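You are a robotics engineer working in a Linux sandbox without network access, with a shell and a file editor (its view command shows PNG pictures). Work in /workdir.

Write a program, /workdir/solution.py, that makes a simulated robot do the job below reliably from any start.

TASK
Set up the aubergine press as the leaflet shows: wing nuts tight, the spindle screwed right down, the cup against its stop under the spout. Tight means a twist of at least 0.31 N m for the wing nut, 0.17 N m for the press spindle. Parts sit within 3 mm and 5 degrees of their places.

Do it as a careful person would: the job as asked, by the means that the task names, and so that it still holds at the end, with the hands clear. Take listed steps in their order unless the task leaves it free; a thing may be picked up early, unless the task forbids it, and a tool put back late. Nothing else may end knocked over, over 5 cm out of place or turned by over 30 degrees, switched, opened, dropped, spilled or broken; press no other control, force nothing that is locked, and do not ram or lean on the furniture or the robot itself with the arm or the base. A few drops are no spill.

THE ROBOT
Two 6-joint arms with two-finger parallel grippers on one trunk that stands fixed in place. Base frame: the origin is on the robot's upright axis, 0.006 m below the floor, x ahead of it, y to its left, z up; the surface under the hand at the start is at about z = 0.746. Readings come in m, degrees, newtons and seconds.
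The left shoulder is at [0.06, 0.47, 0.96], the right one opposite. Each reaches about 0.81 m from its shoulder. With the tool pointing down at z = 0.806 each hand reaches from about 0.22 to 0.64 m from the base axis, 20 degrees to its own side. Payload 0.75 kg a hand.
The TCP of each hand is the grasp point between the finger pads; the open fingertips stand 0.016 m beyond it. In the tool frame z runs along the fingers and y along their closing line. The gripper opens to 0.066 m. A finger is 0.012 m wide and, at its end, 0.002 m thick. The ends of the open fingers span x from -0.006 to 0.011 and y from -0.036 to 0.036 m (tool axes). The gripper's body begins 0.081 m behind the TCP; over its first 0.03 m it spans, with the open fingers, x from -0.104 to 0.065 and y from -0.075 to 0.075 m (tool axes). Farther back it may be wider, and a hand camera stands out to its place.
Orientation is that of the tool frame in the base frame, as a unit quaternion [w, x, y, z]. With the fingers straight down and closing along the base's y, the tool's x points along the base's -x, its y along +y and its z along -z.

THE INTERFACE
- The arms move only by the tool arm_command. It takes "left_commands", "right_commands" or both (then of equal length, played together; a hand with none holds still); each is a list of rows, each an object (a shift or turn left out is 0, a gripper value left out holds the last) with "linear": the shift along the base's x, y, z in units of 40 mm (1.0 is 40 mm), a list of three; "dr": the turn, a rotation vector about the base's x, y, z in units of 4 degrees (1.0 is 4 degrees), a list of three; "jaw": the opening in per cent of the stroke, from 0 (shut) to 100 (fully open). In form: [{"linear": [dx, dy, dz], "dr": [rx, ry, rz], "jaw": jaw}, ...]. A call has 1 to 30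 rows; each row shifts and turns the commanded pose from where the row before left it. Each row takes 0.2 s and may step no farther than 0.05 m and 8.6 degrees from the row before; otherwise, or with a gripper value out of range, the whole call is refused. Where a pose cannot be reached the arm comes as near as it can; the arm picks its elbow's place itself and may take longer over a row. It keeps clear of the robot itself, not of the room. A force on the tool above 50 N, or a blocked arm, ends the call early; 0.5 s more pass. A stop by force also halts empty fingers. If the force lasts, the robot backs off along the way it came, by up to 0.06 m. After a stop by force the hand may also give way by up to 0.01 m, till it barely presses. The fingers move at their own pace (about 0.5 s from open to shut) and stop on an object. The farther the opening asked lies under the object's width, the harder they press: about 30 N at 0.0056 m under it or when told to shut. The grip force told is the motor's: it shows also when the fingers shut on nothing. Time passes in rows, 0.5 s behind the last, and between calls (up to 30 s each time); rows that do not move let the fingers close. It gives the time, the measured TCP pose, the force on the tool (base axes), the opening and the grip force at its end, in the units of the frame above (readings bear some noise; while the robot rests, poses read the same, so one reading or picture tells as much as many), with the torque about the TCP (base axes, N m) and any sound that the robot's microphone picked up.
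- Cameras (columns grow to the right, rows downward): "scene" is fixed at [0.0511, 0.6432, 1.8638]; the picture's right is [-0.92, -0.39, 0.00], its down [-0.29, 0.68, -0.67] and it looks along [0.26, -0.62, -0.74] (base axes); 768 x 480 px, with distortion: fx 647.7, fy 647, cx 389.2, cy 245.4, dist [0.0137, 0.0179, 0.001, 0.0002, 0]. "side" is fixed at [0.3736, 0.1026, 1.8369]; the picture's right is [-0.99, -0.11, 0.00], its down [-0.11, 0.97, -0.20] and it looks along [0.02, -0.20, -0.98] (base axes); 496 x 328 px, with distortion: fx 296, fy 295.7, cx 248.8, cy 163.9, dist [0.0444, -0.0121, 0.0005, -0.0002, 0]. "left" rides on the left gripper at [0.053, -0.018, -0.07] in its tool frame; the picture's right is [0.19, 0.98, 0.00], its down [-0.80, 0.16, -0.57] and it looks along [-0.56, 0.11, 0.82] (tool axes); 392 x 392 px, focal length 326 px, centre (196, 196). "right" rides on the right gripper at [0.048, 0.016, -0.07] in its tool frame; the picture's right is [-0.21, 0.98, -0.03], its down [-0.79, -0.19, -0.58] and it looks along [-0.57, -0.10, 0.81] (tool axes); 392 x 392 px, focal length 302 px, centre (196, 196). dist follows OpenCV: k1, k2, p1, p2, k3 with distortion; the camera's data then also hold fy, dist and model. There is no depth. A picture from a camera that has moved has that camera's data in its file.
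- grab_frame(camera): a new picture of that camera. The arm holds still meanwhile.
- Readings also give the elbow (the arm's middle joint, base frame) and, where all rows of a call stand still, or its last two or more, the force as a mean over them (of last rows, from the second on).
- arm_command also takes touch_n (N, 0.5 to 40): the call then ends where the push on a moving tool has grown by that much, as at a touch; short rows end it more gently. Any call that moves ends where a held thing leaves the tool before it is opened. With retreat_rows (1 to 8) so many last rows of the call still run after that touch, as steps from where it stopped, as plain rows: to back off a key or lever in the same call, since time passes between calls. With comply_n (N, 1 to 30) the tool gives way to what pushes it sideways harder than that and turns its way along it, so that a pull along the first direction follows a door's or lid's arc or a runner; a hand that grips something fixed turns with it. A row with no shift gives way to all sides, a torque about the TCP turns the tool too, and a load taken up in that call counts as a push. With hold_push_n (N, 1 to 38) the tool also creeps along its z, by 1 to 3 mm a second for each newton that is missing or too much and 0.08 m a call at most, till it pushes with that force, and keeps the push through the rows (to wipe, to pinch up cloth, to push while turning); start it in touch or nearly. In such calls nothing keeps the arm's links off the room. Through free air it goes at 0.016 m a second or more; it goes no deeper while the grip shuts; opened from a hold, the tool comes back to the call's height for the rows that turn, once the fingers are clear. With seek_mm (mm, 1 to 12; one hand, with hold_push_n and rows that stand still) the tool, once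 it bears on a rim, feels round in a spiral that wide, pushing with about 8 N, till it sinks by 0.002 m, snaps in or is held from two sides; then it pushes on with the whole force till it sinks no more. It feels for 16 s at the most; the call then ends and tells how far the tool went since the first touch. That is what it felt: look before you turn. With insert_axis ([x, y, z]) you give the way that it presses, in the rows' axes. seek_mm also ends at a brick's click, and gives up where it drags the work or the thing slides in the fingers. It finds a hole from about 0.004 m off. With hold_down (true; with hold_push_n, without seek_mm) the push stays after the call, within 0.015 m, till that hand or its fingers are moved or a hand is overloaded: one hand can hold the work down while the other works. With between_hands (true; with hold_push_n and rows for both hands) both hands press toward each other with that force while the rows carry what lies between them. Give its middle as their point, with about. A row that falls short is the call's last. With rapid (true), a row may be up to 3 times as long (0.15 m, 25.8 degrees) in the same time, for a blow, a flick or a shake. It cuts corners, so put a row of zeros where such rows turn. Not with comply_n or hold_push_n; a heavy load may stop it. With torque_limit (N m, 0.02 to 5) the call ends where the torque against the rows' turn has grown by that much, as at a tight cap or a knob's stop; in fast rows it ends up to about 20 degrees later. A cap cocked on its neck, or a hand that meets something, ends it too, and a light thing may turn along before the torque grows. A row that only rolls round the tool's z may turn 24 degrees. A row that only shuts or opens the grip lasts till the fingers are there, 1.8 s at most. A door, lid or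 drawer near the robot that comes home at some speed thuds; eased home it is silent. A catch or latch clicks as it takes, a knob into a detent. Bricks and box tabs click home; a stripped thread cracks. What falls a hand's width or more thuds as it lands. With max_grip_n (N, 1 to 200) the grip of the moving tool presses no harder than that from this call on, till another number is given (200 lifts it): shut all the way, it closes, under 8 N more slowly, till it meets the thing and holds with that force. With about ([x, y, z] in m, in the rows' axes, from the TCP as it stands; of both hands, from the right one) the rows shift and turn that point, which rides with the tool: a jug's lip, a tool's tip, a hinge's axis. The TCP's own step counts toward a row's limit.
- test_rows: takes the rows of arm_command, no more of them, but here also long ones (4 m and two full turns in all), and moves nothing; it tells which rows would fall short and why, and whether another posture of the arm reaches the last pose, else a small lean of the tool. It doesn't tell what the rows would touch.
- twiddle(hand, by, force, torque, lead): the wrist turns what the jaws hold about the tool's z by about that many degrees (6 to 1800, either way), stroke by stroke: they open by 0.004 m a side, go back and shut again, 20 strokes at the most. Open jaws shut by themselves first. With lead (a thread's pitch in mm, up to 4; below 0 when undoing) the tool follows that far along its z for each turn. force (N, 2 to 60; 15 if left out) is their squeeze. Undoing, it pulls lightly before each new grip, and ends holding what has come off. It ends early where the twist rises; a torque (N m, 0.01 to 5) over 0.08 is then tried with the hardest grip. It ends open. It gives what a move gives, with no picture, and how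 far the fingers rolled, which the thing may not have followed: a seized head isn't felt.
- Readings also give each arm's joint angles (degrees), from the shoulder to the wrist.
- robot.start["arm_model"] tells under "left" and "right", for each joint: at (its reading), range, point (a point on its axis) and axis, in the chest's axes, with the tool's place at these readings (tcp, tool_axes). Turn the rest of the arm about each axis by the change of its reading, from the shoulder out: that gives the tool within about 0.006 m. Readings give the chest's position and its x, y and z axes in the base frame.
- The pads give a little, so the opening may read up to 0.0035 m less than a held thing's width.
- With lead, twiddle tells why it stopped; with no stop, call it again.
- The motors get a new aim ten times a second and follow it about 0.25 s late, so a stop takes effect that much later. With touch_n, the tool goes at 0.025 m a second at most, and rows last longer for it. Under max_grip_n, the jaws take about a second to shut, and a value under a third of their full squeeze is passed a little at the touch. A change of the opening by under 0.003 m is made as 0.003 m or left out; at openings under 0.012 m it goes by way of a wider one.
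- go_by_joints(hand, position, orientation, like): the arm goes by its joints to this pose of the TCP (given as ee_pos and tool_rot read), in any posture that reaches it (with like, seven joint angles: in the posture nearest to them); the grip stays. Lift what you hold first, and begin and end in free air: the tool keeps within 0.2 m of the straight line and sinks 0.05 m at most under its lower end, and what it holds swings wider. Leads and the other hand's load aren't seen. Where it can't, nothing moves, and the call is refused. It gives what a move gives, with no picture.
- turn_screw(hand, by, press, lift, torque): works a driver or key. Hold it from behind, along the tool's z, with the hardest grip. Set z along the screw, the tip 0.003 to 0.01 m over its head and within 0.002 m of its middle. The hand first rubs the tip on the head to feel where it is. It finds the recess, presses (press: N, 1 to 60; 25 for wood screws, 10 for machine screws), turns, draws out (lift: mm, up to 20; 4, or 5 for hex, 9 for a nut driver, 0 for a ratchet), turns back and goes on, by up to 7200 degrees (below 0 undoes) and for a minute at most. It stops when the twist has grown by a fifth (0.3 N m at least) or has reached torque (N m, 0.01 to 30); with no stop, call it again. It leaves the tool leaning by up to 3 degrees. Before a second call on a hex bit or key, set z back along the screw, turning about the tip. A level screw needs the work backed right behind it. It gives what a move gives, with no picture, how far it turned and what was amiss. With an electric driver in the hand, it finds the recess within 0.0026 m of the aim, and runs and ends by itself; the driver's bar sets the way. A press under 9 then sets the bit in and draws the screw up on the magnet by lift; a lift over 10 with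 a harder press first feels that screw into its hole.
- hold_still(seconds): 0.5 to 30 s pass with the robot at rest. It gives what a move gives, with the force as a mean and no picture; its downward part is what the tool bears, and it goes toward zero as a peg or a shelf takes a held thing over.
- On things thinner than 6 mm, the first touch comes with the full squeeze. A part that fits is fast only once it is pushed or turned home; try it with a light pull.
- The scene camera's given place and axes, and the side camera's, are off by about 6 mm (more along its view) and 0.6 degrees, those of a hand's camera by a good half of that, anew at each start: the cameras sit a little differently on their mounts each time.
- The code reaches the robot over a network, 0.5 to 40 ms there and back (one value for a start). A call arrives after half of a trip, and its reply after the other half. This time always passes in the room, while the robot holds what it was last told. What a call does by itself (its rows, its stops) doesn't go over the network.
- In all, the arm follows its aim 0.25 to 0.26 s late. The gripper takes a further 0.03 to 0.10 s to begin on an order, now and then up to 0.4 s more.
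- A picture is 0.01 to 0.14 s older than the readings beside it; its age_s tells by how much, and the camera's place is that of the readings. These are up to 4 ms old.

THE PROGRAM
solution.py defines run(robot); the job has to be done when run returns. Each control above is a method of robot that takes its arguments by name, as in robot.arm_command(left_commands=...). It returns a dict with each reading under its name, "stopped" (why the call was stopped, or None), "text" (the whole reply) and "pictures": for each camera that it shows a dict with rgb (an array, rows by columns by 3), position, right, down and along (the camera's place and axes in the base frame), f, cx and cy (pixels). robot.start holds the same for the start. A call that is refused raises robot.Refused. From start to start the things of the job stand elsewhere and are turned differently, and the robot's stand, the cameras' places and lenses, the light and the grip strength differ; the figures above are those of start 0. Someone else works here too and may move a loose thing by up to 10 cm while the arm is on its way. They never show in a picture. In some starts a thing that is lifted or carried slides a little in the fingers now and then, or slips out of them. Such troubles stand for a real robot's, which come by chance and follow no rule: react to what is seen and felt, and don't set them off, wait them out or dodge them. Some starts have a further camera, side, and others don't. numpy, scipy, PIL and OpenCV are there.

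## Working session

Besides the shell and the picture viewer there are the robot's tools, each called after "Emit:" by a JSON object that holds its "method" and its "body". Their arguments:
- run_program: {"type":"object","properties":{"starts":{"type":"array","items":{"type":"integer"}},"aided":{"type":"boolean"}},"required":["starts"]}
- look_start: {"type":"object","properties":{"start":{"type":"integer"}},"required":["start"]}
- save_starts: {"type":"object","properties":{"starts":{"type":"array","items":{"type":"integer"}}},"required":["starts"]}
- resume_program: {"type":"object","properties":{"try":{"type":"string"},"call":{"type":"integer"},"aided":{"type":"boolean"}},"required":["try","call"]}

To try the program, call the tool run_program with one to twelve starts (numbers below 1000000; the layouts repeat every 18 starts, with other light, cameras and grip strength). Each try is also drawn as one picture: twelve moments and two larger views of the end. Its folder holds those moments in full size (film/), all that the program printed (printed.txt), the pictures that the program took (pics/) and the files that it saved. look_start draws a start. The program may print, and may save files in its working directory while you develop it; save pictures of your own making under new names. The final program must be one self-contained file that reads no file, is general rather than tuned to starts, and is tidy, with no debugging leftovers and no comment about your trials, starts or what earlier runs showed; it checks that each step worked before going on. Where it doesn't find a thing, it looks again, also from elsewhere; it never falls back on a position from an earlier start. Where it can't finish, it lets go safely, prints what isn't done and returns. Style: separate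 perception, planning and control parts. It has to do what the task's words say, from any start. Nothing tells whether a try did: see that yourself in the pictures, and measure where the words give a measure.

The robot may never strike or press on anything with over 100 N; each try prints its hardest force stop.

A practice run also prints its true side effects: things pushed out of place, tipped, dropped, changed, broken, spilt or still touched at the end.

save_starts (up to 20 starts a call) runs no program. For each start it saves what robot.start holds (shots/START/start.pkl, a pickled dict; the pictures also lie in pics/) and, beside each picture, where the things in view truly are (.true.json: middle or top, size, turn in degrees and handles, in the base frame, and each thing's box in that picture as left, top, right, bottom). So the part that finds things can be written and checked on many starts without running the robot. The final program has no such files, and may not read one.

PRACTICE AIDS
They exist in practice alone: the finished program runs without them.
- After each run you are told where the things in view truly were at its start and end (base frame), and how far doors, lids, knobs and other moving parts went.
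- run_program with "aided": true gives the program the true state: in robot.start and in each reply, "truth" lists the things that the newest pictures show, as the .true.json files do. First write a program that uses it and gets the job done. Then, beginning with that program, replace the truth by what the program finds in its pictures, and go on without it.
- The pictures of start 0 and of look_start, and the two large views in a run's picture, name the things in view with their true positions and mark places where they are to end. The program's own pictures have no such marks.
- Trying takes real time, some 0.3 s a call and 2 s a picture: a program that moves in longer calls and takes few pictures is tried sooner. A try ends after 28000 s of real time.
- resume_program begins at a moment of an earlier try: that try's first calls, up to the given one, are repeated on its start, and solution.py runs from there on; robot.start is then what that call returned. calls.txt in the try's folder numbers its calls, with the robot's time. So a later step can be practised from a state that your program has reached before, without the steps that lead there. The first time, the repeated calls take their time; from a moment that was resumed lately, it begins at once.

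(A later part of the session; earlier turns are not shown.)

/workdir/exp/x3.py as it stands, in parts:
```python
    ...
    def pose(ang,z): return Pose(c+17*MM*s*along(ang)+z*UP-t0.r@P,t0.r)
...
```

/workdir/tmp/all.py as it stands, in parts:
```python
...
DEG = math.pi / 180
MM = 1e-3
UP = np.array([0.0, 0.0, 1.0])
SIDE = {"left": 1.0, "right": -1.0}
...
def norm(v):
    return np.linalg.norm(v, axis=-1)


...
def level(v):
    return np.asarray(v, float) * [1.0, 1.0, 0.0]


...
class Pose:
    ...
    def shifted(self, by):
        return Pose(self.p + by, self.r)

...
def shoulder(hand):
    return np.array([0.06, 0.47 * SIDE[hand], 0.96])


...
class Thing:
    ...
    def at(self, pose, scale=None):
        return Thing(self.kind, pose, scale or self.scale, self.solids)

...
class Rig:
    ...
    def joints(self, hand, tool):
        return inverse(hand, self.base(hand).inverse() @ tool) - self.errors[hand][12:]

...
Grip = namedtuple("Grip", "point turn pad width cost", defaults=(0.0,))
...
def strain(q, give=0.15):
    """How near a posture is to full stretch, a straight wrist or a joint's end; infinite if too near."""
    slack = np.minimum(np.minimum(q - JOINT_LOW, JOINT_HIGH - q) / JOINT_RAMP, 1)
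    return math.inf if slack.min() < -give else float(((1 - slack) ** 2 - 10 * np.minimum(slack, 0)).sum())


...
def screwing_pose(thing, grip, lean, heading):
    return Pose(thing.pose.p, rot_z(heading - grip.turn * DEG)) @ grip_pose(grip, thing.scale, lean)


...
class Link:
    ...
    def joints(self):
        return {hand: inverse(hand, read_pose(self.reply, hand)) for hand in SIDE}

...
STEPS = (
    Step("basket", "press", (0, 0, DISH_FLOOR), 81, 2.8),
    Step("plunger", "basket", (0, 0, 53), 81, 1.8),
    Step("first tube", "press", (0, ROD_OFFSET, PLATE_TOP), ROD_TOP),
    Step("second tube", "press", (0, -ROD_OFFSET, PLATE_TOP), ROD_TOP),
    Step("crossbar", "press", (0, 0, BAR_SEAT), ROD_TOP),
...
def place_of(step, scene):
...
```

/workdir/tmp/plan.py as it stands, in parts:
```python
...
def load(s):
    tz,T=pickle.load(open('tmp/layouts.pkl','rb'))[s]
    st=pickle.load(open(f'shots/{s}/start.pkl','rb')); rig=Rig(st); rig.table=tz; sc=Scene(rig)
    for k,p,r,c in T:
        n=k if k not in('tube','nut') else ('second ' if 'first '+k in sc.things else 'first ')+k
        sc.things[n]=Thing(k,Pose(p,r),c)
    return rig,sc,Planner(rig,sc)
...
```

```bash
cd /workdir && cat src/d_vision.py; cat dev/wrap.py; cat exp/all.py exp/nut.py; cat build.py; cat rl.py
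```

```text
# ======================================================================================
# Perception: finding things and fitting their shapes to the edges in the pictures
# ======================================================================================

EDGE_BINS = 8
KEY_HEIGHTS = {"press": (PLATE_TOP, 86), "basket": (81,), "plunger": (13, 45.7), "tube": (158,), "crossbar": (15,),
               "nut": (11, 22), "spindle": (94.8,), "cup": (41,), "block": (32.5,), "leaflet": (0, 268)}
SYMMETRY = {"press": 360, "leaflet": 360, "crossbar": 180, "block": 180, "nut": 180, "spindle": 60}


def levelled(view):
    """The picture at a standard brightness."""
    image = view.rgb.astype(np.float32)
    return cv2.GaussianBlur(image * np.float32(170 / max(np.percentile(image[::4, ::4].max(-1), 85), 30)), (0, 0), 0.6)


def slopes(image):
    return cv2.Scharr(image, -1, 1, 0, scale=1 / 32), cv2.Scharr(image, -1, 0, 1, scale=1 / 32)


def edge_field(image):
    """For each pixel the edge's strength (0 to 1) times the cosine and sine of twice its normal's angle."""
    gx, gy = slopes(image)
    xx, yy, xy = (cv2.transform(a * b, np.ones((1, 3))) for a, b in ((gx, gx), (gy, gy), (gx, gy)))
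    size = np.sqrt(xx + yy) + 1e-3
    return cv2.merge([xx - yy, 2 * xy]) / (size * (size + 12))[..., None]


def edge_pyramid(view):
    """Edge strength by direction, pooled ever more coarsely."""
    if "pyramid" not in view.cache:
        angles = 2 * math.pi * np.arange(EDGE_BINS) / EDGE_BINS
        maps = edge_field(levelled(view)) @ np.array([np.cos(angles), np.sin(angles)], np.float32)
        maps, view.cache["pyramid"] = np.clip(255 * maps, 0, 255).astype(np.uint8), []
        for _ in range(4):
            view.cache["pyramid"].append(cv2.GaussianBlur(maps, (0, 0), 0.6))
            maps = np.ascontiguousarray(cv2.dilate(maps, np.ones((3, 3)))[::2, ::2])
    return view.cache["pyramid"]


def edge_peaks(view, pixels, normals, reach):
    """Offsets and strengths of the edges that lie along each normal."""
    offsets = np.arange(-reach, reach + 0.01, 0.5)
    places = (pixels[:, None] + offsets[:, None] * normals[:, None]).astype(np.float32)
    if "slopes" not in view.cache:
        view.cache["slopes"] = slopes(levelled(view))
    gx, gy = (cv2.remap(g, places, None, cv2.INTER_CUBIC) for g in view.cache["slopes"])
    nx, ny = normals[:, None, :1], normals[:, None, 1:]
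    g = np.maximum(norm(gx * nx + gy * ny) - norm(gy * nx - gx * ny), 0)
    before, here, after = g[:, :-2], g[:, 1:-1], g[:, 2:]
    fine = np.clip(0.5 * (before - after) / np.minimum(before - 2 * here + after, -1e-6), -0.5, 0.5)
    return offsets[1:-1] + 0.5 * fine, ((here >= before) & (here > after)) * here ** 2 / (here ** 2 + 25)


def arm_screens(rig, view):
    """The parts of the robot that may hide something in this view."""
    return [body for hand in SIDE for body in rig.bodies(hand, view.joints[hand], view.openings[hand])
            if hand != view.name or body.kind == "finger"]


def unscreened(rig, view):
    """A mask of the pixels that do not show the robot."""
    if "unscreened" not in view.cache:
        grid = np.stack(np.meshgrid(*(np.arange(1.5, n, 4) for n in view.size)), -1)
        rays = view.rays(grid.reshape(-1, 2))
        hidden = np.any([b.hides(view.pose.p, view.pose.p + 3 * rays) for b in arm_screens(rig, view)], axis=0)
        hidden = cv2.resize(hidden.reshape(grid.shape[:2]).astype(np.float32), tuple(map(int, view.size)))
        view.cache["unscreened"] = cv2.erode((hidden < 0.1).astype(np.uint8), np.ones((7, 7)),
                                             borderType=cv2.BORDER_CONSTANT, borderValue=0)
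    return view.cache["unscreened"]


def leeway(shift_mm, turn_deg, scale=0.0):
    return np.array([*np.multiply(shift_mm, MM), *np.radians(turn_deg), scale]) + 1e-7


class EdgeFit:
    """Fits a thing's pose, and perhaps its scale, to the edges in some views.

    The spread tells how far the guess may be off. A thing in a hand is given and fitted in that
    hand's tool frame, and turns about the grasp point.
    """

    def __init__(self, rig, guess, views, spread, others=(), hand=None):
        self.rig, self.guess, self.views, self.spread, self.others = rig, guess, views, spread, others
        self.frames = [rig.tool(hand, v.joints[hand]) if hand else Pose() for v in views]
        self.pivot = np.zeros(3) if hand else guess.pose.p
        self.change, self.covariance = np.zeros(7), np.diag(spread ** 2)
        self.quality, self.weakest, self.count = 0.0, 0.0, 0
        self.search()
        for width in (1.3, 0.9, 0.7):
            self.refine(width)

    @property
    def thing(self):
        pose = self.guess.pose.turned(self.change[3:6], self.pivot).shifted(self.change[:3])
        return self.guess.at(pose, self.guess.scale * (1 + self.change[6]))

    def samples(self):
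        """For each view that shows the thing: pixels, normals, and how the pixels follow the seven values."""
        thing = self.thing
        for view, frame in zip(self.views, self.frames):
            points, tangents = thing.at(frame @ thing.pose).outline(view.pose.p)
            pixels = view.project(points)
            seen = view.contains(pixels)
            seen[seen] = unscreened(self.rig, view)[tuple(pixels[seen].round().astype(int).T[::-1])] > 0
            for other in self.others:
                seen[seen] = ~other.hides(view.pose.p, points[seen])
            if seen.sum() >= 8:
                d, p = view.derivative(points[seen]), frame.local(points[seen])
                normals = unit((d @ tangents[seen, :, None])[..., 0])[:, ::-1] * [1, -1]
                motion = np.concatenate([np.tile(np.eye(3), (len(p), 1, 1)), -skew(p - self.pivot - self.change[:3]),
                                         (p - thing.pose.p)[..., None]], 2)
                yield view, pixels[seen], normals, d @ frame.r @ motion

    def search(self):
        """Tries many poses and breeds the best, from coarse to fine."""
        random = np.random.default_rng(0)
        samples = [(view, *(a[::1 + len(pixels) // 120] for a in (pixels, normals, motion)))
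                   for view, pixels, normals, motion in self.samples()]
        best = np.zeros((1, 7))
        for width in np.geomspace(1.2, 0.06, 7):
            tries = best[random.integers(len(best), size=500)] + width * random.standard_normal((500, 7))
            tries = np.vstack([best, tries])
            score, count = 0.0, 10
            for view, pixels, normals, motion in samples:
                motion = motion * self.spread
                coarse = int(np.clip(math.log2(0.6 * width * norm(motion).mean() + 1e-9), 0, 3))
                maps = edge_pyramid(view)[coarse]
                at = ((pixels[..., None] + motion @ tries.T) / 2 ** coarse + 0.5).astype(int)
                bins = np.round(np.arctan2(normals[:, 1], normals[:, 0]) * EDGE_BINS / math.pi).astype(int) % EDGE_BINS
                score += maps[at[:, 1].clip(0, maps.shape[0] - 1), at[:, 0].clip(0, maps.shape[1] - 1),
                              bins[:, None]].sum(0) / 255
                count += len(pixels)
            best = tries[np.argsort(0.002 * (tries ** 2).sum(1) - score / count)[:25]]
        self.change = best[0] * self.spread

    def refine(self, width):
        """Draws the outline to the edges within the width (pixels); each view may be a little off as a whole."""
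        terms = [(*edge_peaks(view, pixels, normals, 4), normals, (normals[:, None] @ motion)[:, 0], np.zeros(2))
                 for view, pixels, normals, motion in self.samples()]
        step = np.zeros(7)
        for _ in range(5):
            h, g, hits = np.diag(self.spread ** -2.0), -self.change / self.spread ** 2, []
            shifts = []
            for offsets, strengths, normals, motion, shift in terms:
                pull = strengths * np.exp(-0.5 * ((offsets - (motion @ step + normals @ shift)[:, None]) / width) ** 2)
                pull /= pull.sum(1, keepdims=True) + 0.25
                hits.append(pull.sum())
                rows = np.hstack([motion, normals])
                a, b = (rows.T * pull.sum(1)) @ rows, rows.T @ (pull * offsets).sum(1)
                gain = np.linalg.solve(a[7:, 7:] + np.eye(2) / 0.3 ** 2, np.column_stack([a[7:, :7], b[7:]]))
                h, g = h + a[:7, :7] - a[:7, 7:] @ gain[:, :7], g + b[:7] - a[:7, 7:] @ gain[:, 7]
                shifts.append(gain)
            self.covariance = np.linalg.inv(h)
            step = self.covariance @ g
            for term, gain in zip(terms, shifts):
                term[4][:] = gain[:, 7] - gain[:, :7] @ step
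        self.change = self.change + step
        counts = np.array([len(term[0]) for term in terms])
        self.count = counts.sum()
        self.quality = sum(hits) / (0.8 * self.count + 10)
        self.weakest = ((np.array(hits) + 5) / (0.8 * counts + 5)).min(initial=self.quality)


class TableMap:
    """The edges of several views laid over each other at given heights, to tell where a thing may be."""

    CELL, CORNER, CELLS = 1.5 * MM, np.array([0.17, -0.68]), (580, 860)

    def __init__(self, rig, views):
        self.rig, self.views, self.fields = rig, views, {}

    def field(self, z):
        """The mean edge field, and the mean yellowness, in a level plane."""
        key = round(z / (2 * MM))
        if key not in self.fields:
            total, count = np.zeros(self.CELLS[::-1] + (3,), np.float32), np.zeros(self.CELLS[::-1], np.float32)
            for view in self.views:
                lens = np.array([[view.f, 0, view.centre[0]], [0, view.f, view.centre[1]], [0, 0, 1]])
                plane = np.column_stack([[self.CELL, 0, 0], [0, self.CELL, 0], [*self.CORNER, z] - view.pose.p])
                warp, flags = lens @ view.pose.r.T @ plane, cv2.INTER_LINEAR | cv2.WARP_INVERSE_MAP
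                seen = cv2.warpPerspective(unscreened(self.rig, view), warp, self.CELLS, flags=flags)
                seen *= np.add.outer(*(warp[2, i] * np.arange(self.CELLS[i]) for i in (1, 0))) > -warp[2, 2]
                x, y, w, h = cv2.boundingRect(seen)
                if min(w, h) > 8:
                    image = cv2.warpPerspective(levelled(view), warp @ [[1, 0, x], [0, 1, y], [0, 0, 1]], (w, h),
                                                flags=flags)
                    layers = np.dstack([edge_field(image), np.log((image[..., 1] + 10) / (image[..., 2] + 10))])
                    total[y:y + h, x:x + w] += layers * seen[y:y + h, x:x + w, None]
                    count += seen
            self.fields[key] = cv2.GaussianBlur(total / (count[..., None] + 1), (0, 0), 0.8)
        return self.fields[key]

    def match(self, thing, yaw):
        """How well the thing's level edges agree with the map at each place."""
        points, tangents = thing.at(Pose(r=rot_z(yaw))).outline(50 * UP)
        half = int(norm(level(points)).max() / self.CELL) + 2
        score, count = 0.0, 0
        for height in np.array(KEY_HEIGHTS[thing.kind]) * thing.scale * MM:
            chosen = (abs(points[:, 2] - height) < 5 * MM) & (abs(tangents[:, 2]) < 0.9)
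            twice = 2 * np.arctan2(tangents[chosen, 1], tangents[chosen, 0])
            kernel = np.zeros((2 * half + 1, 2 * half + 1, 2), np.float32)
            cells = (points[chosen, :2] / self.CELL).round().astype(int) + half
            np.add.at(kernel, (cells[:, 1], cells[:, 0]), -np.column_stack([np.cos(twice), np.sin(twice)]))
            field = self.field(thing.pose.p[2] + height)
            score += sum(cv2.filter2D(field[..., i], -1, kernel[..., i], borderType=cv2.BORDER_CONSTANT)
                         for i in (0, 1))
            count += chosen.sum()
        return score / count

    def match_brass(self, thing, yaw):
        """How much yellower than its surroundings the thing's footprint is at each place."""
        points = thing.at(Pose(r=rot_z(yaw))).surface()
        half = int(norm(level(points)).max() / self.CELL) + 2
        kernel = np.zeros((2 * half + 1, 2 * half + 1), np.float32)
        kernel[tuple(((points[:, 1::-1] / self.CELL).round().astype(int) + half).T)] = 1
        yellow = cv2.GaussianBlur(self.field(thing.pose.p[2] + points[:, 2].mean())[..., 2], (0, 0), 1)
        return cv2.filter2D(cv2.morphologyEx(yellow, cv2.MORPH_TOPHAT, np.ones((25, 25))), -1, kernel / kernel.sum())

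    def candidates(self, thing, yaws):
        """Poses of an upright thing whose height and scale are known, the likeliest first."""
        best, best_yaw = np.full(self.CELLS[::-1], -1.0), np.zeros(self.CELLS[::-1])
        for yaw in yaws:
            score = (self.match_brass if thing.kind == "nut" else self.match)(thing, yaw)
            best_yaw[score > best] = yaw
            best = np.maximum(best, score)
        rows, columns = np.nonzero((best == ndimage.maximum_filter(best, 15)) & (best > 0.02))
        for i in np.argsort(-best[rows, columns]):
            place = self.CORNER + self.CELL * np.array([columns[i], rows[i]])
            yield thing.at(Pose([*place, thing.pose.p[2]], rot_z(best_yaw[rows[i], columns[i]])))


# ---- development wrapper ----
import pickle,time,base64,zlib,traceback
np.set_printoptions(precision=2,suppress=True,linewidth=220)
DEV=dict(calls=[],fits=[],views={},n=0,job=None,t0=time.time())
def _pt(t): return (t.kind,t.pose.p.copy(),t.pose.r.copy(),t.scale)
def _tp(t): return Thing(t[0],Pose(t[1],t[2]),t[3])
def _snap(j):
    return dict(mounts={k:(m.p,m.r) for k,m in j.rig.mounts.items()},errors={k:e.copy() for k,e in j.rig.errors.items()},table=j.rig.table,
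        things={k:_pt(t) for k,t in j.scene.things.items()},held={k:_pt(t) for k,t in j.scene.held.items()},
        arms={h:{k:(v.copy() if hasattr(v,'copy') else v) for k,v in vars(a).items() if k not in('link','rig')} for h,a in j.arms.items()},fixed=list(j.fixed_cameras),loose=set(j.scene.loose),origins={h:(n,p.p,p.r) for h,(n,p) in j.origins.items()})
def _restore(j,s):
    j.rig.mounts={k:Pose(*m) for k,m in s['mounts'].items()}; j.rig.errors=s['errors']; j.rig.table=s['table']
    j.scene.things.update({k:_tp(t) for k,t in s['things'].items()}); j.scene.held.update({k:_tp(t) for k,t in s['held'].items()})
    for h,a in j.arms.items(): vars(a).update(s['arms'][h])
    j.fixed_cameras=s['fixed']; j.scene.loose=s.get('loose',set(PARTS)); j.origins={h:(o[0],Pose(*o[1:])) for h,o in s.get('origins',{}).items()}
_LOG=open('say.txt','w')
def say(*a): print('[%d]'%DEV['n'],*a,flush=True,file=_LOG)
class _Robot:
    def __init__(s,r,start=None): s.r=r; s.start=start or r.start; s.Refused=r.Refused
    def __getattr__(s,name):
        def f(**k):
            if DEV['calls'] and DEV['job']:
                a=DEV['calls'][-1]['state']['arms']; st=DEV['calls'][-1]['state']=_snap(DEV['job'])
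                for h in a: st['arms'][h]={**a[h],'bias':st['arms'][h]['bias']}
            DEV['n']+=1
            where='>'.join(f.name for f in traceback.extract_stack()[4:-1] if f.name not in('call','send','<listcomp>'))
            try: r=getattr(s.r,name)(**k)
            except s.Refused as e: say('REFUSED',name,e); raise
            if r.get('stopped'): say('STOPPED',r['stopped'],where)
            if r.get('truth'): DEV['truth']={**DEV.get('truth',{}),'now':r['truth']}
            for l in r['text'].splitlines():
                if 'sound' in l or 'heard' in l: say('SOUND',l,where)
            small={**r,'pictures':{n:{a:b for a,b in p.items() if a!='rgb'} for n,p in (r.get('pictures') or {}).items()}}
            DEV['calls'].append(dict(n=DEV['n'],name=name,args=k,reply=small,where=where,state=_snap(DEV['job'])))
            return r
        return f
_vi=View.__init__
def _view_init(s,*a):
    _vi(s,*a); s.n=DEV['n']; DEV['views'][s.n]=(s.name,s.joints,s.openings)
View.__init__=_view_init
_fi=EdgeFit.__init__
def _fit_init(s,rig,guess,views,spread,others=(),hand=None):
    _fi(s,rig,guess,views,spread,others,hand)
    DEV['fits'].append(dict(n=DEV['n'],guess=_pt(guess),thing=_pt(s.thing),views=[v.n for v in views],spread=spread,others=[_pt(o) for o in others],hand=hand,quality=s.quality,count=s.count))
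    if len(views)<9: say('  fit#%d'%(len(DEV['fits'])-1),guess.kind,hand or '',[v.n for v in views],'q%.2f n%d'%(s.quality,s.count),'d',s.change[:3]/MM,s.change[3:6]/DEG)
EdgeFit.__init__=_fit_init
def run(robot):
    R=pickle.loads(zlib.decompress(base64.b64decode(RESUME))) if RESUME else None
    j=DEV['job']=(globals().get('Job') or Skills)(_Robot(robot,R and {**R['reply'],**{k:v for k,v in robot.start.items()},'pictures':{}}))
    if R: _restore(j,R['state']); DEV['n']=R['n']
    try: experiment(j)
    except Exception as e: say(traceback.format_exc()); print('FAILED',DEV['n'],repr(e),'>'.join(f.name for f in traceback.extract_tb(e.__traceback__)[2:]))
    finally:
        say('real time %.0f s, cpu %.0f s'%(time.time()-DEV['t0'],time.process_time()))
        pickle.dump({k:DEV[k] for k in('calls','fits','views')},open('log.pkl','wb'))
TN={'basket':'basket','plunger':'plunger','tube':'tube','crossbar':'crossbar','nut':'nut','spindle':'spindle','cup':'cup','block':'block'}
def tr(kind,near=None):
    T=[t for t in DEV.get('truth',{}).get('now',[]) if kind in t['name']]
    if near is not None and T: T=[min(T,key=lambda t:norm(np.array([*t['centre'][:2],t['foot_top_z'][0]])-near))]
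    return ' ; '.join('%s yaw %s tilt %s z %s'%(t['centre'],t['yaw'],t['tilt'],t['foot_top_z'])+''.join(' %s=%s'%kv for kv in t.items() if kv[0] not in('name','centre','yaw','tilt','foot_top_z','size')) for t in T)
def self_text(a):
    r=a.link.reply; return 'head %.1f F %s T %s roll %.2f open %.1f'%(a.heading/DEG,r[a.hand+'_force'],r[a.hand+'_ft_torque'],-a.tool.r[:,2]@r[a.hand+'_ft_torque'],a.opening/MM)
def rng(j,h,tool,c):
    ok=lambda a: strain(j.rig.joints(h,tool.turned(a*DEG*UP,c)))<math.inf
    lo=hi=0
    while ok(lo-3) and lo>-180: lo-=3
    while ok(hi+3) and hi<180: hi+=3
    return lo,hi
def rep(j,h,tag,kind='nut',i=0):
    a=j.arms[h]; r=j.link.reply
    say(tag,tr(kind).split(';')[i],'F',r[h+'_force'],'T',r[h+'_ft_torque'],'open %.1f'%(a.opening/MM),'aim-q',(a.aim+a.band(a.q)[0]-a.q)/DEG)
def experiment(j):
    try:
        j.get_ready()
        for n,t in j.scene.things.items(): say(n,t.pose.p/MM,'%.1f %.3f'%(t.pose.yaw/DEG,t.scale))
        j.work(); print('DONE')
    finally:
        j.clear_hands()
        j.view('scene'); say('clock %.0f'%j.link.reply['clock'])
def experiment(j):
    global STEPS
    h=list(j.scene.held)[0]; step=STEPS[5]; things=j.scene.things
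    j.origins[h]=('first nut',None)
    say(j.engage(h))
    j.let_go(h)
    j.assemble(step)
    STEPS=STEPS[6:]
    j.work(); j.clear_hands()
#!/usr/bin/env python3
"""build.py final | build.py EXP [RUN CALL]"""
import sys,glob,pickle,zlib,base64,re
src=''.join(open(f).read() for f in sorted(glob.glob('/workdir/src/[a-z]_*.py')))
if sys.argv[1]=='final':
    src=re.sub(r'(?m)^ *say\(.*\n','',src)
else:
    R=None
    if len(sys.argv)>2:
        C=pickle.load(open(f'/workdir/runs/{sys.argv[2]}/log.pkl','rb'))['calls']; n=int(sys.argv[3]); C=[c for c in C if c['n']<=n]
        print(C[-1]['n'],C[-1]['name'],C[-1]['where'])
        rep=[c['reply'] for c in C if 'left_ee_pos' in c['reply']][-1]
        R=base64.b64encode(zlib.compress(pickle.dumps(dict(n=n,state=C[-1]['state'],reply=rep)))).decode()
    src+=open('/workdir/dev/wrap.py').read()+f'RESUME={R!r}\n'+open(f'/workdir/exp/{sys.argv[1]}.py').read()
import lint; lint.check(src,sys.argv[1]=='final'); compile(src,'solution.py','exec'); open('/workdir/solution.py','w').write(src)
"""run-log loader"""
from lib import *
def _tp(t): return Thing(t[0],Pose(t[1],t[2]),t[3])
class Run:
    def __init__(s,d):
        s.d=d=sorted(glob.glob(f'/workdir/runs/{d}'))[-1]; L=pickle.load(open(d+'/log.pkl','rb'))
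        s.calls={c['n']:c for c in L['calls']}; s.fits=L['fits']; s.vi=L['views']; s.last=max(s.calls); s._v={}
        fs=[f for f in sorted(glob.glob(d+'/pics/*.png'),key=lambda f:int(os.path.basename(f).split('_')[0])) if not os.path.basename(f).startswith('000')]
        ns=[n for n,c in s.calls.items() if c['name']=='grab_frame']; s.files=dict(zip(ns[::-1],fs[::-1]))
    def rig(s,n=None):
        st=s.calls[n or s.last]['state']; r=Rig({'pictures':{}}); r.mounts={k:Pose(*m) for k,m in st['mounts'].items()}; r.errors={k:e.copy() for k,e in st['errors'].items()}; r.table=st['table']; return r
    def scene(s,n=None):
        st=s.calls[n or s.last]['state']; sc=Scene(s.rig(n)); sc.things={k:_tp(t) for k,t in st['things'].items()}; sc.held={k:_tp(t) for k,t in st['held'].items()}; return sc
    def reply(s,n):
        while 'left_ee_pos' not in s.calls[n]['reply']: n-=1
        return s.calls[n]['reply']
    def q(s,n,h): return inverse(h,read_pose(s.reply(n),h))
    def planner(s,n):
        sc=s.scene(n); p=Planner(sc.rig,sc); p.note_arms({h:s.q(n,h) for h in SIDE},{h:s.reply(n)[h+'_opening'] for h in SIDE}); return p
    def view(s,n,rig=None):
        name,j,o=s.vi[n]; pic={**s.calls[n]['reply']['pictures'][name],'rgb':cv2.imread(s.files[n])[...,::-1]}
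        v=(rig or s.rig()).view(name,pic,j,o); v.n=n; return v
    def views(s,a=0,b=10**9,rig=None): rig=rig or s.rig(); return [s.view(n,rig) for n in sorted(s.vi) if a<=n<=b]
    def truth(s,n,name=None):
        T=s.calls[n]['reply'].get('truth') or []
        return [t for t in T if name is None or name in t['name']]
    def show(s,ns,cols=4,sc=1.0,out='tmp/a.png'): mont([cv2.imread(s.files[n]) for n in ns if n in s.files],out,cols,sc,[str(n) for n in ns if n in s.files])
def crop(v,things,size=400,centre=None,rad=None,raw=False,dots=True,others=()):
    if centre is None:
        p=things[0].surface(); px=v.project(p); ok=v.contains(px,0); px=px[ok] if ok.any() else v.centre[None]+[[-190,-190],[190,190]]; lo,hi=px.min(0),px.max(0); c=(lo+hi)/2; h=(hi-lo).max()*0.6+6
    else: c=v.project(centre); h=rad*v.f/v.pose.local(centre)[2]
    k=size/2/h; M=np.array([[k,0,size/2-k*c[0]],[0,k,size/2-k*c[1]]])
    im=cv2.warpAffine(v.rgb[...,::-1],M,(size,size),flags=cv2.INTER_CUBIC)
    im=(255*np.clip(im*(0.8/np.percentile(v.rgb.max(-1),90)),0,1)**0.75).astype(np.uint8); out=[im.copy()] if raw else []
    for th in things if dots else []:
        p,_=th.outline(v.pose.p)
        for o in list(things)+list(others):
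            if o is not th and len(p): p=p[~o.hides(v.pose.p,p)]
        for q in v.project(p)*k+M[:,2]:
            if abs(q).max()<2000: cv2.circle(im,tuple((q*8).round().astype(int)),9,(0,255,0) if th is things[0] else (255,0,255),-1,cv2.LINE_AA,3)
    cv2.putText(im,'%s %s'%(getattr(v,'n',''),v.name),(3,14),0,0.45,(0,255,255),1)
    return out+[im]
def showfits(R,ids,size=320,cols=4,raw=False,full=False):
    ims=[]
    for i in ids:
        f=R.fits[i]; rig=R.rig(f['n']); th=_tp(f['thing'])
        for n in f['views']:
            v=R.view(n,rig); t=th.at(rig.tool(f['hand'],v.joints[f['hand']])@th.pose) if f['hand'] else th
            o=crop(v,[t],size,raw=raw,others=[_tp(o) for o in f['others']],**(dict(centre=v.pose@[0,0,1],rad=196/v.f) if full else {})); cv2.putText(o[-1],'#%d q%.2f'%(i,f['quality']),(3,30),0,0.45,(0,255,255),1); ims+=o
    mont(ims,'tmp/a.png',cols)
```

```bash
cd /workdir && cat src/c_calib.py; cat lg.sh; cat tmp/t2.py tmp/tq.py; ls runs; df -h . | tail -1; free -g
```

```text
# ======================================================================================
# Perception: cameras, and calibration of arms and cameras from the pictures
# ======================================================================================

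def given_camera(picture):
    u, _, vt = np.linalg.svd(np.array([picture["right"], picture["down"], picture["along"]], float).T)
    return Pose(picture["position"], u @ vt)


class View:
    """One picture as an ideal pinhole camera takes it, with the arms' state at that time."""

    def __init__(self, name, picture, joints, openings):
        self.name, self.joints, self.openings = name, joints, openings
        self.rgb = np.ascontiguousarray(picture["rgb"], np.uint8)
        self.size = np.array(self.rgb.shape[1::-1])
        self.given_f = self.f = float(picture["f"])
        self.centre = np.array([picture["cx"], picture["cy"]], float) - 0.5
        self.pose = given_camera(picture)
        self.cache = {}
        if picture.get("dist") is not None:
            ideal = np.array([[self.f, 0, self.centre[0]], [0, self.f, self.centre[1]], [0, 0, 1]])
            real = ideal.copy()
            real[1, 1] = picture.get("fy", self.f)
            maps = cv2.initUndistortRectifyMap(real, np.array(picture["dist"], float), None, ideal,
                                               tuple(map(int, self.size)), cv2.CV_32FC1)
            self.rgb = cv2.remap(self.rgb, *maps, cv2.INTER_CUBIC, borderMode=cv2.BORDER_REPLICATE)

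    def project(self, points):
        c = self.pose.local(points)
        pixels = self.centre + self.f * c[..., :2] / np.maximum(c[..., 2:], 1e-3)
        return np.where(c[..., 2:] > 0.01, pixels, -1e4)

    def rays(self, pixels):
        flat = (pixels - self.centre) / self.f
        return unit(np.concatenate([flat, np.ones_like(flat[..., :1])], -1) @ self.pose.r.T)

    def contains(self, pixels, margin=3):
        return np.all((pixels >= margin) & (pixels <= self.size - 1 - margin), axis=-1)

    def derivative(self, points):
        """Pixel motion for each metre that the points move, n x 2 x 3."""
        c = self.pose.local(points)
        z = np.maximum(c[:, 2], 0.02)
        d = np.zeros((len(c), 2, 3))
        d[:, 0, 0] = d[:, 1, 1] = 1 / z
        d[:, :, 2] = -c[:, :2] / z[:, None] ** 2
        return self.f * d @ self.pose.r.T


class Rig:
    """Where arms and cameras truly are, given their readings.

    Errors of a camera: shift, turn, focal length. A hand adds its base's shift and tilt and
    its six joint offsets.
    """

    FIXED_SPREAD = np.array([6 * MM, 6 * MM, 12 * MM] + [0.6 * DEG] * 3 + [0.004])
    HAND_SPREAD = np.array([5 * MM] * 3 + [0.3 * DEG] * 3 + [0.004] + [6 * MM, 6 * MM, 3 * MM] + [0.4 * DEG] * 2
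                           + [a * DEG for a in (1.5, 0.6, 0.6, 5, 3, 3)])

    def __init__(self, start):
        self.mounts, self.errors = {}, {}
        self.table = None
        for name, picture in start["pictures"].items():
            self.add_camera(name, picture, start)

    def add_camera(self, name, picture, reply):
        given = given_camera(picture)
        self.mounts[name] = read_pose(reply, name).inverse() @ given if name in SIDE else given
        self.errors[name] = np.zeros(len(self.spread(name)))

    def spread(self, name):
        return self.HAND_SPREAD if name in SIDE else self.FIXED_SPREAD

    def base(self, hand):
        e = self.errors[hand]
        return Pose().turned([e[10], e[11], 0.0], shoulder(hand)).shifted(e[7:10])

    def tool(self, hand, q):
        return self.base(hand) @ forward(hand, q + self.errors[hand][12:])

    def limbs(self, hand, q):
        """Shoulder, elbow and wrist, and the tool's pose."""
        elbow, wrist, tool = skeleton(hand, q + self.errors[hand][12:])
        base = self.base(hand)
        return base @ np.array([shoulder(hand), elbow, wrist]), base @ tool

    def bodies(self, hand, q, opening):
        """The arm as things: two fingers, the gripper and two links."""
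        hinges, tool = self.limbs(hand, q)
        things = [Thing("finger", tool @ Pose([0, s * opening / 2, 0]), solids=FINGERS[s]) for s in FINGERS]
        things.append(Thing("gripper", tool))
        across = unit(np.cross(UP, hinges[2] - hinges[0]))
        for start, way in zip(hinges, unit(np.diff(hinges, axis=0))):
            things.append(Thing("link", Pose(start, np.column_stack([np.cross(across, way), across, way]))))
        return things

    def joints(self, hand, tool):
        return inverse(hand, self.base(hand).inverse() @ tool) - self.errors[hand][12:]

    def mount(self, name):
        e = self.errors[name]
        return self.mounts[name] @ Pose(e[:3], rot(e[3:6]))

    def camera(self, name, joints):
        return self.tool(name, joints[name]) @ self.mount(name) if name in SIDE else self.mount(name)

    def view(self, name, picture, joints, openings):
        if name in SIDE:
            joints = {**joints, name: inverse(name, given_camera(picture) @ self.mounts[name].inverse())}
        return self.place(View(name, picture, joints, openings))

    def place(self, view):
        view.pose = self.camera(view.name, view.joints)
        view.f = view.given_f * (1 + self.errors[view.name][6])
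        return view

    def sensitivity(self, view):
        """How the camera's place, turn and focal length follow its errors, 7 x n."""
        errors, step = self.errors[view.name], 1e-5
        columns = np.zeros((7, len(errors)))
        for i in range(len(errors)):
            errors[i] += step
            moved = self.camera(view.name, view.joints)
            errors[i] -= step
            spin = moved.r @ view.pose.r.T
            columns[:6, i] = np.array([*(moved.p - view.pose.p), spin[2, 1], spin[0, 2], spin[1, 0]]) / step
        columns[6, 6] = 1.0
        return columns


def features(view):
    if "features" not in view.cache:
        grey = cv2.cvtColor(view.rgb, cv2.COLOR_RGB2GRAY)
        bright = max(np.percentile(grey, 90), 20)
        lit = cv2.morphologyEx((grey > 0.3 * bright).astype(np.uint8), cv2.MORPH_CLOSE, np.ones((15, 15)))
        sift = cv2.SIFT_create(1500 if view.name in SIDE else 4000, 3, 0.004 * bright / 170, 12, 1.6, True)
        keys, codes = sift.detectAndCompute(grey, cv2.erode(lit, np.ones((11, 11))))
        if codes is None:
            codes = np.ones((0, 128), np.float32)
        view.cache["features"] = (np.array([k.pt for k in keys]).reshape(-1, 2),
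                                  np.sqrt(codes / np.maximum(codes.sum(1, keepdims=True), 1)))
    return view.cache["features"]


def match_pair(a, b, slack):
    """Pairs of features of two views whose rays meet within the slack angle."""
    (pa, ca), (pb, cb) = features(a), features(b)
    none = np.zeros((0, 2), int)
    if min(len(pa), len(pb)) < 20 or a.pose.r[:, 2] @ b.pose.r[:, 2] < 0.2:
        return none
    baseline = b.pose.p - a.pose.p
    planes = unit(np.cross(baseline, a.rays(pa))).astype(np.float32)
    apart = np.abs(planes @ b.rays(pb).T.astype(np.float32))
    limit = slack * (1 + 0.1 / max(norm(baseline), 0.01))
    likeness = (ca @ cb.T) * (apart < max(limit, 0.03))
    rows, best, back = np.arange(len(pa)), likeness.argmax(1), likeness.argmax(0)
    first = likeness[rows, best]
    likeness[rows, best] = 0
    sure = (1 - first < 0.6 * (1 - likeness.max(1))) & (back[best] == rows) & (apart[rows, best] < limit)
    rows = rows[sure & (first > 0.88)]
    if len(rows) < 10:
        return none
    if slack > 1 * DEG:
        _, agree = cv2.findEssentialMat((pa[rows] - a.centre) / a.f, (pb[best[rows]] - b.centre) / b.f,
                                        np.eye(3), cv2.USAC_FAST, 0.99, 1.2 / 330)
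        if agree is None or agree.sum() < 10:
            return none
        rows = rows[agree[:, 0] > 0]
    return np.column_stack([rows, best[rows]])


class Bundle:
    """Adjusts the rig's errors, and the points that several pictures share, until all agree."""

    def __init__(self, rig, views, slack):
        self.rig, self.views = rig, views
        first = np.cumsum([0] + [len(features(v)[0]) for v in views])
        links = np.vstack([match_pair(views[i], views[j], slack) + first[[i, j]]
                           for i, j in itertools.combinations(range(len(views)), 2)])
        if len(links) < 100:
            raise Trouble("the pictures have too little in common to calibrate the arms")
        graph = sparse.coo_matrix((np.ones(len(links)), links.T), shape=(first[-1], first[-1]))
        track = connected_components(graph, directed=False)[1]
        shared = np.bincount(track)[track] >= 2
        self.seen_in = np.repeat(np.arange(len(views)), np.diff(first))[shared]
        self.pixels = np.vstack([features(v)[0] for v in views])[shared]
        self.track = np.unique(track[shared], return_inverse=True)[1]
        self.points = self.triangulate()
        self.on_table = np.zeros(len(self.points), bool)
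        self.misses = None

    def total(self, values):
        sums = np.zeros((self.track.max() + 1,) + values.shape[1:])
        np.add.at(sums, self.track, values)
        return sums

    def triangulate(self):
        rays = np.vstack([v.rays(self.pixels[self.seen_in == i]) for i, v in enumerate(self.views)])
        eyes = np.array([v.pose.p for v in self.views])[self.seen_in]
        across = np.eye(3) - rays[:, :, None] * rays[:, None]
        pull = 2e-4
        aims = np.einsum("nij,nj->ni", across, eyes) + pull * (eyes + 0.6 * rays)
        return np.linalg.solve(self.total(across + pull * np.eye(3)), self.total(aims)[..., None])[..., 0]

    def find_table(self):
        """Marks the points on the table's top; they tell which way is up."""
        p = self.points
        near = (p[:, 0] > 0.22) & (p[:, 0] < 0.9) & (abs(p[:, 1]) < 0.6) & (abs(p[:, 2] - 0.745) < 0.05)
        near &= self.total(1.0 * (self.misses < 1.0)) >= 2
        if near.sum() < 20:
            raise Trouble("the table was not found")
        basis = np.column_stack([p[:, :2], np.ones(len(p))])
        plane = least_squares(lambda a: basis[near] @ a - p[near, 2], [0.0, 0.0, np.median(p[near, 2])],
                              loss="cauchy", f_scale=1.5 * MM).x
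        self.on_table = near & (abs(basis @ plane - p[:, 2]) < 2 * MM)
        self.rig.table = float(np.median(p[self.on_table, 2]))

    def step(self, scale):
        """One robust Gauss-Newton step; misses beyond the scale (pixels) count less and less."""
        rig, names = self.rig, sorted({v.name for v in self.views})
        first = dict(zip(names, np.cumsum([0] + [len(rig.errors[n]) for n in names])))
        count = sum(len(rig.errors[n]) for n in names) + 1
        miss = np.zeros((len(self.track), 2))
        by_point, by_error = np.zeros(miss.shape + (3,)), np.zeros(miss.shape + (count,))
        for i, view in enumerate(self.views):
            mine = self.seen_in == i
            points = self.points[self.track[mine]]
            pixels, d = view.project(points), view.derivative(points)
            by_camera = np.concatenate([-d, d @ skew(points - view.pose.p), (pixels - view.centre)[..., None]], 2)
            columns = rig.sensitivity(view)
            by_error[mine, :, first[view.name]:first[view.name] + columns.shape[1]] = by_camera @ columns
            miss[mine], by_point[mine] = pixels - self.pixels[mine], d
        self.misses = norm(miss)
        weight = ((self.misses < 300) / np.hypot(scale, self.misses))[:, None]
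        miss, by_point, by_error = miss * weight, by_point * weight[..., None], by_error * weight[..., None]
        flat = by_error.reshape(-1, count)
        stiffness = np.concatenate([rig.spread(n) ** -2.0 for n in names] + [[1.0]])
        h_errors = flat.T @ flat + np.diag(stiffness)
        g_errors = flat.T @ miss.ravel() + stiffness * np.concatenate([rig.errors[n] for n in names] + [[0.0]])
        transposed = by_point.transpose(0, 2, 1)
        h_points = self.total(transposed @ by_point) + np.eye(3)
        h_mixed = self.total(transposed @ by_error)
        g_points = self.total((transposed @ miss[..., None])[..., 0])
        if self.on_table.any():
            height = self.points[:, 2] - rig.table
            pull = self.on_table / ((1.5 * MM) ** 2 + height ** 2)
            h_points[:, 2, 2] += pull
            h_mixed[:, 2, -1] -= pull
            h_errors[-1, -1] += pull.sum()
            g_points[:, 2] += pull * height
            g_errors[-1] -= pull @ height
        loose = np.linalg.inv(h_points)
        carried = (loose @ h_mixed).reshape(-1, count)
        change = -np.linalg.solve(h_errors - h_mixed.reshape(-1, count).T @ carried,
                                  g_errors - carried.T @ g_points.ravel())
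        self.points -= np.clip((loose @ (g_points + h_mixed @ change)[..., None])[..., 0], -0.15, 0.15)
        for name in names:
            rig.errors[name] += change[first[name]:first[name] + len(rig.errors[name])]
        if self.on_table.any():
            rig.table += change[-1]
        for view in self.views:
            rig.place(view)


def calibrate(rig, views):
    """Calibrates the rig; gives the number of features that agree for each camera."""
    for slack, scales in ((9 * DEG, np.geomspace(25, 0.7, 18)), (0.5 * DEG, np.geomspace(2, 0.5, 4))):
        bundle = Bundle(rig, views, slack)
        for scale in scales:
            bundle.step(scale)
        bundle.find_table()
        for _ in range(4):
            bundle.step(0.5)
    agreeing = np.array([v.name for v in views])[bundle.seen_in[bundle.misses < 1.0]]
    return {name: int((agreeing == name).sum()) for name in rig.errors}
#!/bin/bash
# lg.sh RUN FROMPATTERN [TOPATTERN]
sed -n "/$2/,/${3:-real time}/p" runs/$1/say.txt | grep "^\[" | sed 's/experiment>work>assemble>//; s/; the commanded pose is now the measured one//; s/(the readings are from after the stop)//; s/stopped in //; s/  */ /g'
from rl import *
import sys
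np.set_printoptions(precision=1,suppress=True,linewidth=220)
def dump(d,h,a,b,kind):
    R=Run(d)
    for n in range(a,b+1):
        if n not in R.calls: continue
        c=R.calls[n]; r=c['reply']
        if h+'_commands' not in c['args'] and c['args'].get('hand')!=h: continue
        T=[t for t in R.truth(n,kind)]
        s='%d %s'%(n,c['where'][-22:])
        p=R.rig().tool(h,R.q(n,h)).p
        s+=' '+str(p/MM)+' q'+str(R.q(n,h)/DEG)+' q-aim'+str((R.q(n,h)-c['state']['arms'][h]['aim'])/DEG)+' F'+str(np.round(r[h+'_force']))+' op %.1f'%(r[h+'_opening']/MM)+' r%d'%len(c['args'].get(h+'_commands',[]))
        if T:
            t=min(T,key=lambda t:norm(np.array(t['centre'])-p)); s+=' %s t%s z%s'%(t['centre'][:2],t['tilt'],t['foot_top_z'][0])
        print(s)
if __name__=='__main__': dump(sys.argv[1],sys.argv[2],int(sys.argv[3]),int(sys.argv[4]),sys.argv[5])
from rl import *
import sys
np.set_printoptions(precision=2,suppress=True,linewidth=220)
def rows(R,a=0,b=10**9):
    for n in sorted(R.calls):
        c=R.calls[n]; r=c['reply']
        if not a<=n<=b or c['name']=='grab_frame' or 'screw_down' not in c['where'] or 'reach' in c['where']: continue
        h=[h for h in SIDE if h+'_commands' in c['args'] or c['args'].get('hand')==h][0]
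        q=R.q(n,h); tool=R.rig().tool(h,q); w=np.array([*r[h+'_force'],*r[h+'_ft_torque']]); J=jacobian(h,q)
        T=[t for t in R.truth(n) if 'nut' in t['name'] or 'spindle' in t['name']]
        t=min(T,key=lambda t:norm(np.array(t['centre'])-tool.p)) if T else None
        yield dict(n=n,h=h,where=c['where'].split('screw_down>')[1],head=bearing(tool.r[:,1])/DEG-90,tau=J.T@w,w=w,t=t,op=r[h+'_opening']/MM,q=q,lean=180-tool.tilt/DEG,roll=-forward(h,q).r[:,2]@w[3:],stop=r['stopped'],J=J,tool=tool)
if __name__=='__main__':
    R=Run(sys.argv[1])
    for x in rows(R,int(sys.argv[2]),int(sys.argv[3])):
        if 'nudge' in x['where']: continue
        print(x['n'],x['where'][:10],'hd %.0f'%x['head'],'yaw',x['t'] and x['t']['yaw'],'Tz %.2f roll %.2f'%(x['w'][5],x['roll']),x['tau'][3:5],'op %.1f'%x['op'],(x['stop'] or '')[25:45])
002_start14
003_start0
004_start0
004_start1
004_start2
004_start7
005_start0
005_start1
006_start0
007_start0
007_start3
008_start1
008_start13
008_start14
008_start3
009_start1
010_start1
011_start1
013_start0
013_start10
013_start13
013_start15
013_start2
013_start3
013_start4
013_start5
013_start7
013_start9
014_start0
014_start10
014_start11
014_start12
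014_start16
014_start17
014_start4
014_start5
014_start6
014_start8
014_start9
/dev/vda        252G  2.9G   79G   4% /
               total        used        free      shared  buff/cache   available
Mem:               3           0           3           0           0           3
Swap:              0           0           0
```

View /workdir/start0/pics/000_scene.png

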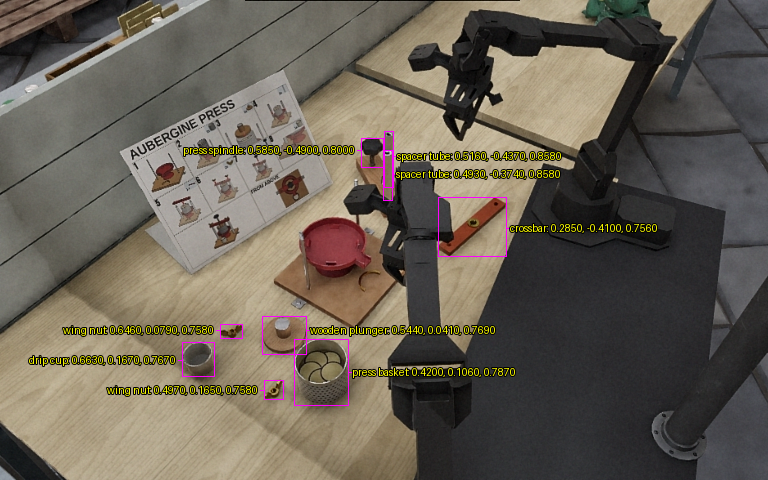

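```bash
cd /workdir && cat tmp/plan.py; cat lib.py; cat ed.py; ls tmp exp; dmesg 2>/dev/null | tail -5; cat /sys/fs/cgroup/memory.events /sys/fs/cgroup/memory.max /sys/fs/cgroup/memory.peak 2>/dev/null
```

```text
from measure import *
def load(s):
    tz,T=pickle.load(open('tmp/layouts.pkl','rb'))[s]
    st=pickle.load(open(f'shots/{s}/start.pkl','rb')); rig=Rig(st); rig.table=tz; sc=Scene(rig)
    for k,p,r,c in T:
        n=k if k not in('tube','nut') else ('second ' if 'first '+k in sc.things else 'first ')+k
        sc.things[n]=Thing(k,Pose(p,r),c)
    return rig,sc,Planner(rig,sc)
def one(s):
    rig,sc,pl=load(s); out=[]; t=time.time()
    for st in STEPS:
        p=place_of(st,sc); o=st.name[-4:]
        for k in range(3):
            cost,leg,spare=pl.carry(st.name,p)
            if cost==math.inf: o+=' -------'; break
            o+=' %s%2d%s %.1f'%(leg.hold.hand[0],round(180-leg.hold.tool.tilt/DEG),'/%d'%leg.hold.grip.turn if leg.hold.grip.turn else '',leg.cost)
            sc.things[st.name]=sc.things[st.name].at(leg.goal)
            if not spare: break
        sc.things[st.name]=sc.things[st.name].at(p.poses[0])
        if PARTS[st.name] in THREADS:
            try: a=pl.stance(st.name); o+=' [%s%.0f %.0f %.1f]'%(a.hand[0],a.lean/DEG,(a.high-a.low)/DEG,a.cost)
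            except Trouble: o+=' [-----]'
        out.append(o)
    return '%2d '%s+'|'.join(out)+' %.0fs'%(time.time()-t)
if __name__=='__main__':
    from multiprocessing import Pool
    for l in Pool(2).imap(one,[int(a) for a in sys.argv[1:]] or range(18)): print(l,flush=True)
import glob,pickle,json,time,sys,os
_src=''.join(open(f).read() for f in sorted(glob.glob('/workdir/src/[a-z]_*.py')))
open('/workdir/tmp/all.py','w').write(_src)
exec(compile(_src,'/workdir/tmp/all.py','exec'))
np.set_printoptions(precision=2,suppress=True,linewidth=220)
from mont import mont
def sub(f,a,b):
    f=[g for g in __import__('glob').glob('/workdir/src/%s_*.py'%f)][0] if len(f)==1 else f
    s=open(f).read(); assert s.count(a)==1,(f,a,s.count(a)); open(f,'w').write(s.replace(a,b))
def between(f,a,b,new):
    f=[g for g in __import__('glob').glob('/workdir/src/%s_*.py'%f)][0] if len(f)==1 else f
    s=open(f).read(); assert s.count(a)==1,(f,a,s.count(a)); i=s.index(a); j=s.index(b,i+1) if b else len(s); open(f,'w').write(s[:i]+new+s[j:])
exp:
all.py
e1.py
e2.py
e3.py
nut.py
tour.py
x1.py
x2.py
x3.py
x4.py

tmp:
P0.pkl
a.png
all.py
cal0.pkl
cal1.pkl
cal2.pkl
cal7.pkl
det.py
fitm.py
fitm2.py
full0.pkl
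full3.pkl
lay.py
layouts.pkl
leaf.png
left.png
m1.py
m2.py
measure.py
moved.py
o.txt
ortho.py
plan.py
right.png
s1.py
s2.py
s3.py
s4.py
sc0.png
sc1.png
sc2.png
sfm.py
sfm0.pkl
sfm1.pkl
sfm2.pkl
sfm7.pkl
sh.py
steps.py
sysid.py
sysid2.py
t.py
t2.py
tq.pkl
tq.py
tri.py
```

```bash
cd /workdir && tail -qn1 runs/014_*/say.txt; ls runs/014_start5 runs/014_start6; cat runs/014_start5/*.txt | tail -5; grep -h "=====" runs/014_start6/say.txt
```

```text
[841] real time 2300 s, cpu 142 s
[1239] real time 3379 s, cpu 135 s
[1353] real time 3981 s, cpu 126 s
[757] real time 1921 s, cpu 129 s
[407] real time 1205 s, cpu 94 s
[826] real time 2230 s, cpu 103 s
[185] real time 618 s, cpu 60 s
[1868] real time 5610 s, cpu 144 s
[1358] real time 3406 s, cpu 143 s
[1764] real time 4833 s, cpu 141 s
runs/014_start5:
calls.txt
film
film.png
pics
printed.txt
say.txt
solution.py

runs/014_start6:
calls.txt
film
film.png
log.pkl
pics
printed.txt
say.txt
solution.py
55 103.7 s grab_frame
56 107.9 s arm_command
57 107.9 s grab_frame
58 114.4 s arm_command
59 115.2 s arm_command
[59] ===== basket clock 115
[116] ===== plunger clock 251
[171] ===== first tube clock 342
[272] ===== second tube clock 544
[327] ===== crossbar clock 643
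[406] ===== first nut clock 788
[951] ===== second nut clock 1886
[1269] ===== spindle clock 2553
[1805] ===== cup clock 3740
```

```bash
cd /workdir && cat > tmp/cov.py <<'E'
import sys; sys.path[:0]=['/workdir','/workdir/tmp']
from plan import *
def assembled(s,upto=7):
    rig,sc,pl=load(s)
    for st in STEPS[:upto]:
        sc.things[st.name]=sc.things[st.name].at(place_of(st,sc).poses[0])
    return rig,sc,pl
def one(s):
    rig,sc,pl=assembled(s); out='%2d'%s
    for name in('first nut','second nut'):
        th=sc.things[name]; th=th.at(th.pose.shifted(-8*MM*UP)); g=Grip((0,0,14),0,6,30)
        out+=' | d %.2f %.2f'%tuple(norm(level(th.pose.p-shoulder(h))) for h in SIDE)
        H=np.arange(-180,180,3); ok={}
        for h in SIDE:
            for lean in range(15,61,5): ok[h,lean]=np.array([strain(rig.joints(h,screwing_pose(th,g,lean*DEG,a*DEG)))<math.inf for a in H])
        out+=' minlean %d'%min(l for (h,l),o in ok.items() if o.any())
        for ml,st in((40,48),(50,48),(60,48),(50,36),(50,63)):
            c=np.zeros(120,bool)
            for (h,l),o in ok.items():
                if l<=ml: c|=np.all([np.roll(o,k) for k in range(st//3+1)],0)
            out+=' %3d'%(3*(c[:60]|c[60:]).sum())
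    return out
if __name__=='__main__':
    from multiprocessing import Pool
    for l in Pool(2).imap(one,range(18)): print(l,flush=True)
E
python3 tmp/cov.py
```

```text
 0 | d 0.74 0.63 minlean 20  81  87 111 102  72 | d 0.86 0.50 minlean 15 180 180 180 180 180
 1 | d 0.61 0.76 minlean 15  99 105 105 117  90 | d 0.72 0.64 minlean 20  69  87 114 111  63
 2 | d 0.63 0.77 minlean 20  75  87  90  99  72 | d 0.76 0.65 minlean 25  60  72  81  84  57
 3 | d 0.68 0.70 minlean 35  39  87  99 111  57 | d 0.80 0.57 minlean 15 138 138 138 150 123
 4 | d 0.72 0.70 minlean 40   0  45  72  69  15 | d 0.83 0.58 minlean 15 126 126 126 138 111
 5 | d 0.65 0.72 minlean 25  63  81 111 105  60 | d 0.77 0.60 minlean 15 108 111 114 123  96
 6 | d 0.63 0.74 minlean 20  78  87 105  99  72 | d 0.76 0.62 minlean 15  93  99  99 111  84
 7 | d 0.70 0.68 minlean 30  45  87  99 111  57 | d 0.80 0.56 minlean 15 174 174 174 180 159
 8 | d 0.67 0.70 minlean 30  54  96 111 120  66 | d 0.79 0.58 minlean 15 129 129 129 141 114
 9 | d 0.71 0.66 minlean 25  54  87 111 111  57 | d 0.83 0.53 minlean 15 180 180 180 180 180
10 | d 0.65 0.76 minlean 25  63  75  81  87  60 | d 0.76 0.64 minlean 20  75  84  87  96  69
11 | d 0.67 0.71 minlean 30  42  87 102 111  57 | d 0.79 0.60 minlean 15 105 108 111 120  93
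12 | d 0.68 0.71 minlean 30  33  78  93 102  48 | d 0.79 0.59 minlean 15 117 117 117 129 102
13 | d 0.65 0.72 minlean 25  63  81 111 105  60 | d 0.76 0.60 minlean 15 105 111 111 123  96
14 | d 0.65 0.73 minlean 25  66  90 114 114  63 | d 0.76 0.60 minlean 15 105 111 111 123  96
15 | d 0.69 0.71 minlean 35  21  75  90  99  45 | d 0.80 0.58 minlean 15 123 123 123 135 108
16 | d 0.68 0.70 minlean 30  33  84  96 108  54 | d 0.80 0.58 minlean 15 123 123 126 135 108
17 | d 0.65 0.74 minlean 20  66  78  96  90  63 | d 0.76 0.62 minlean 15  87  93  99 105  78
```

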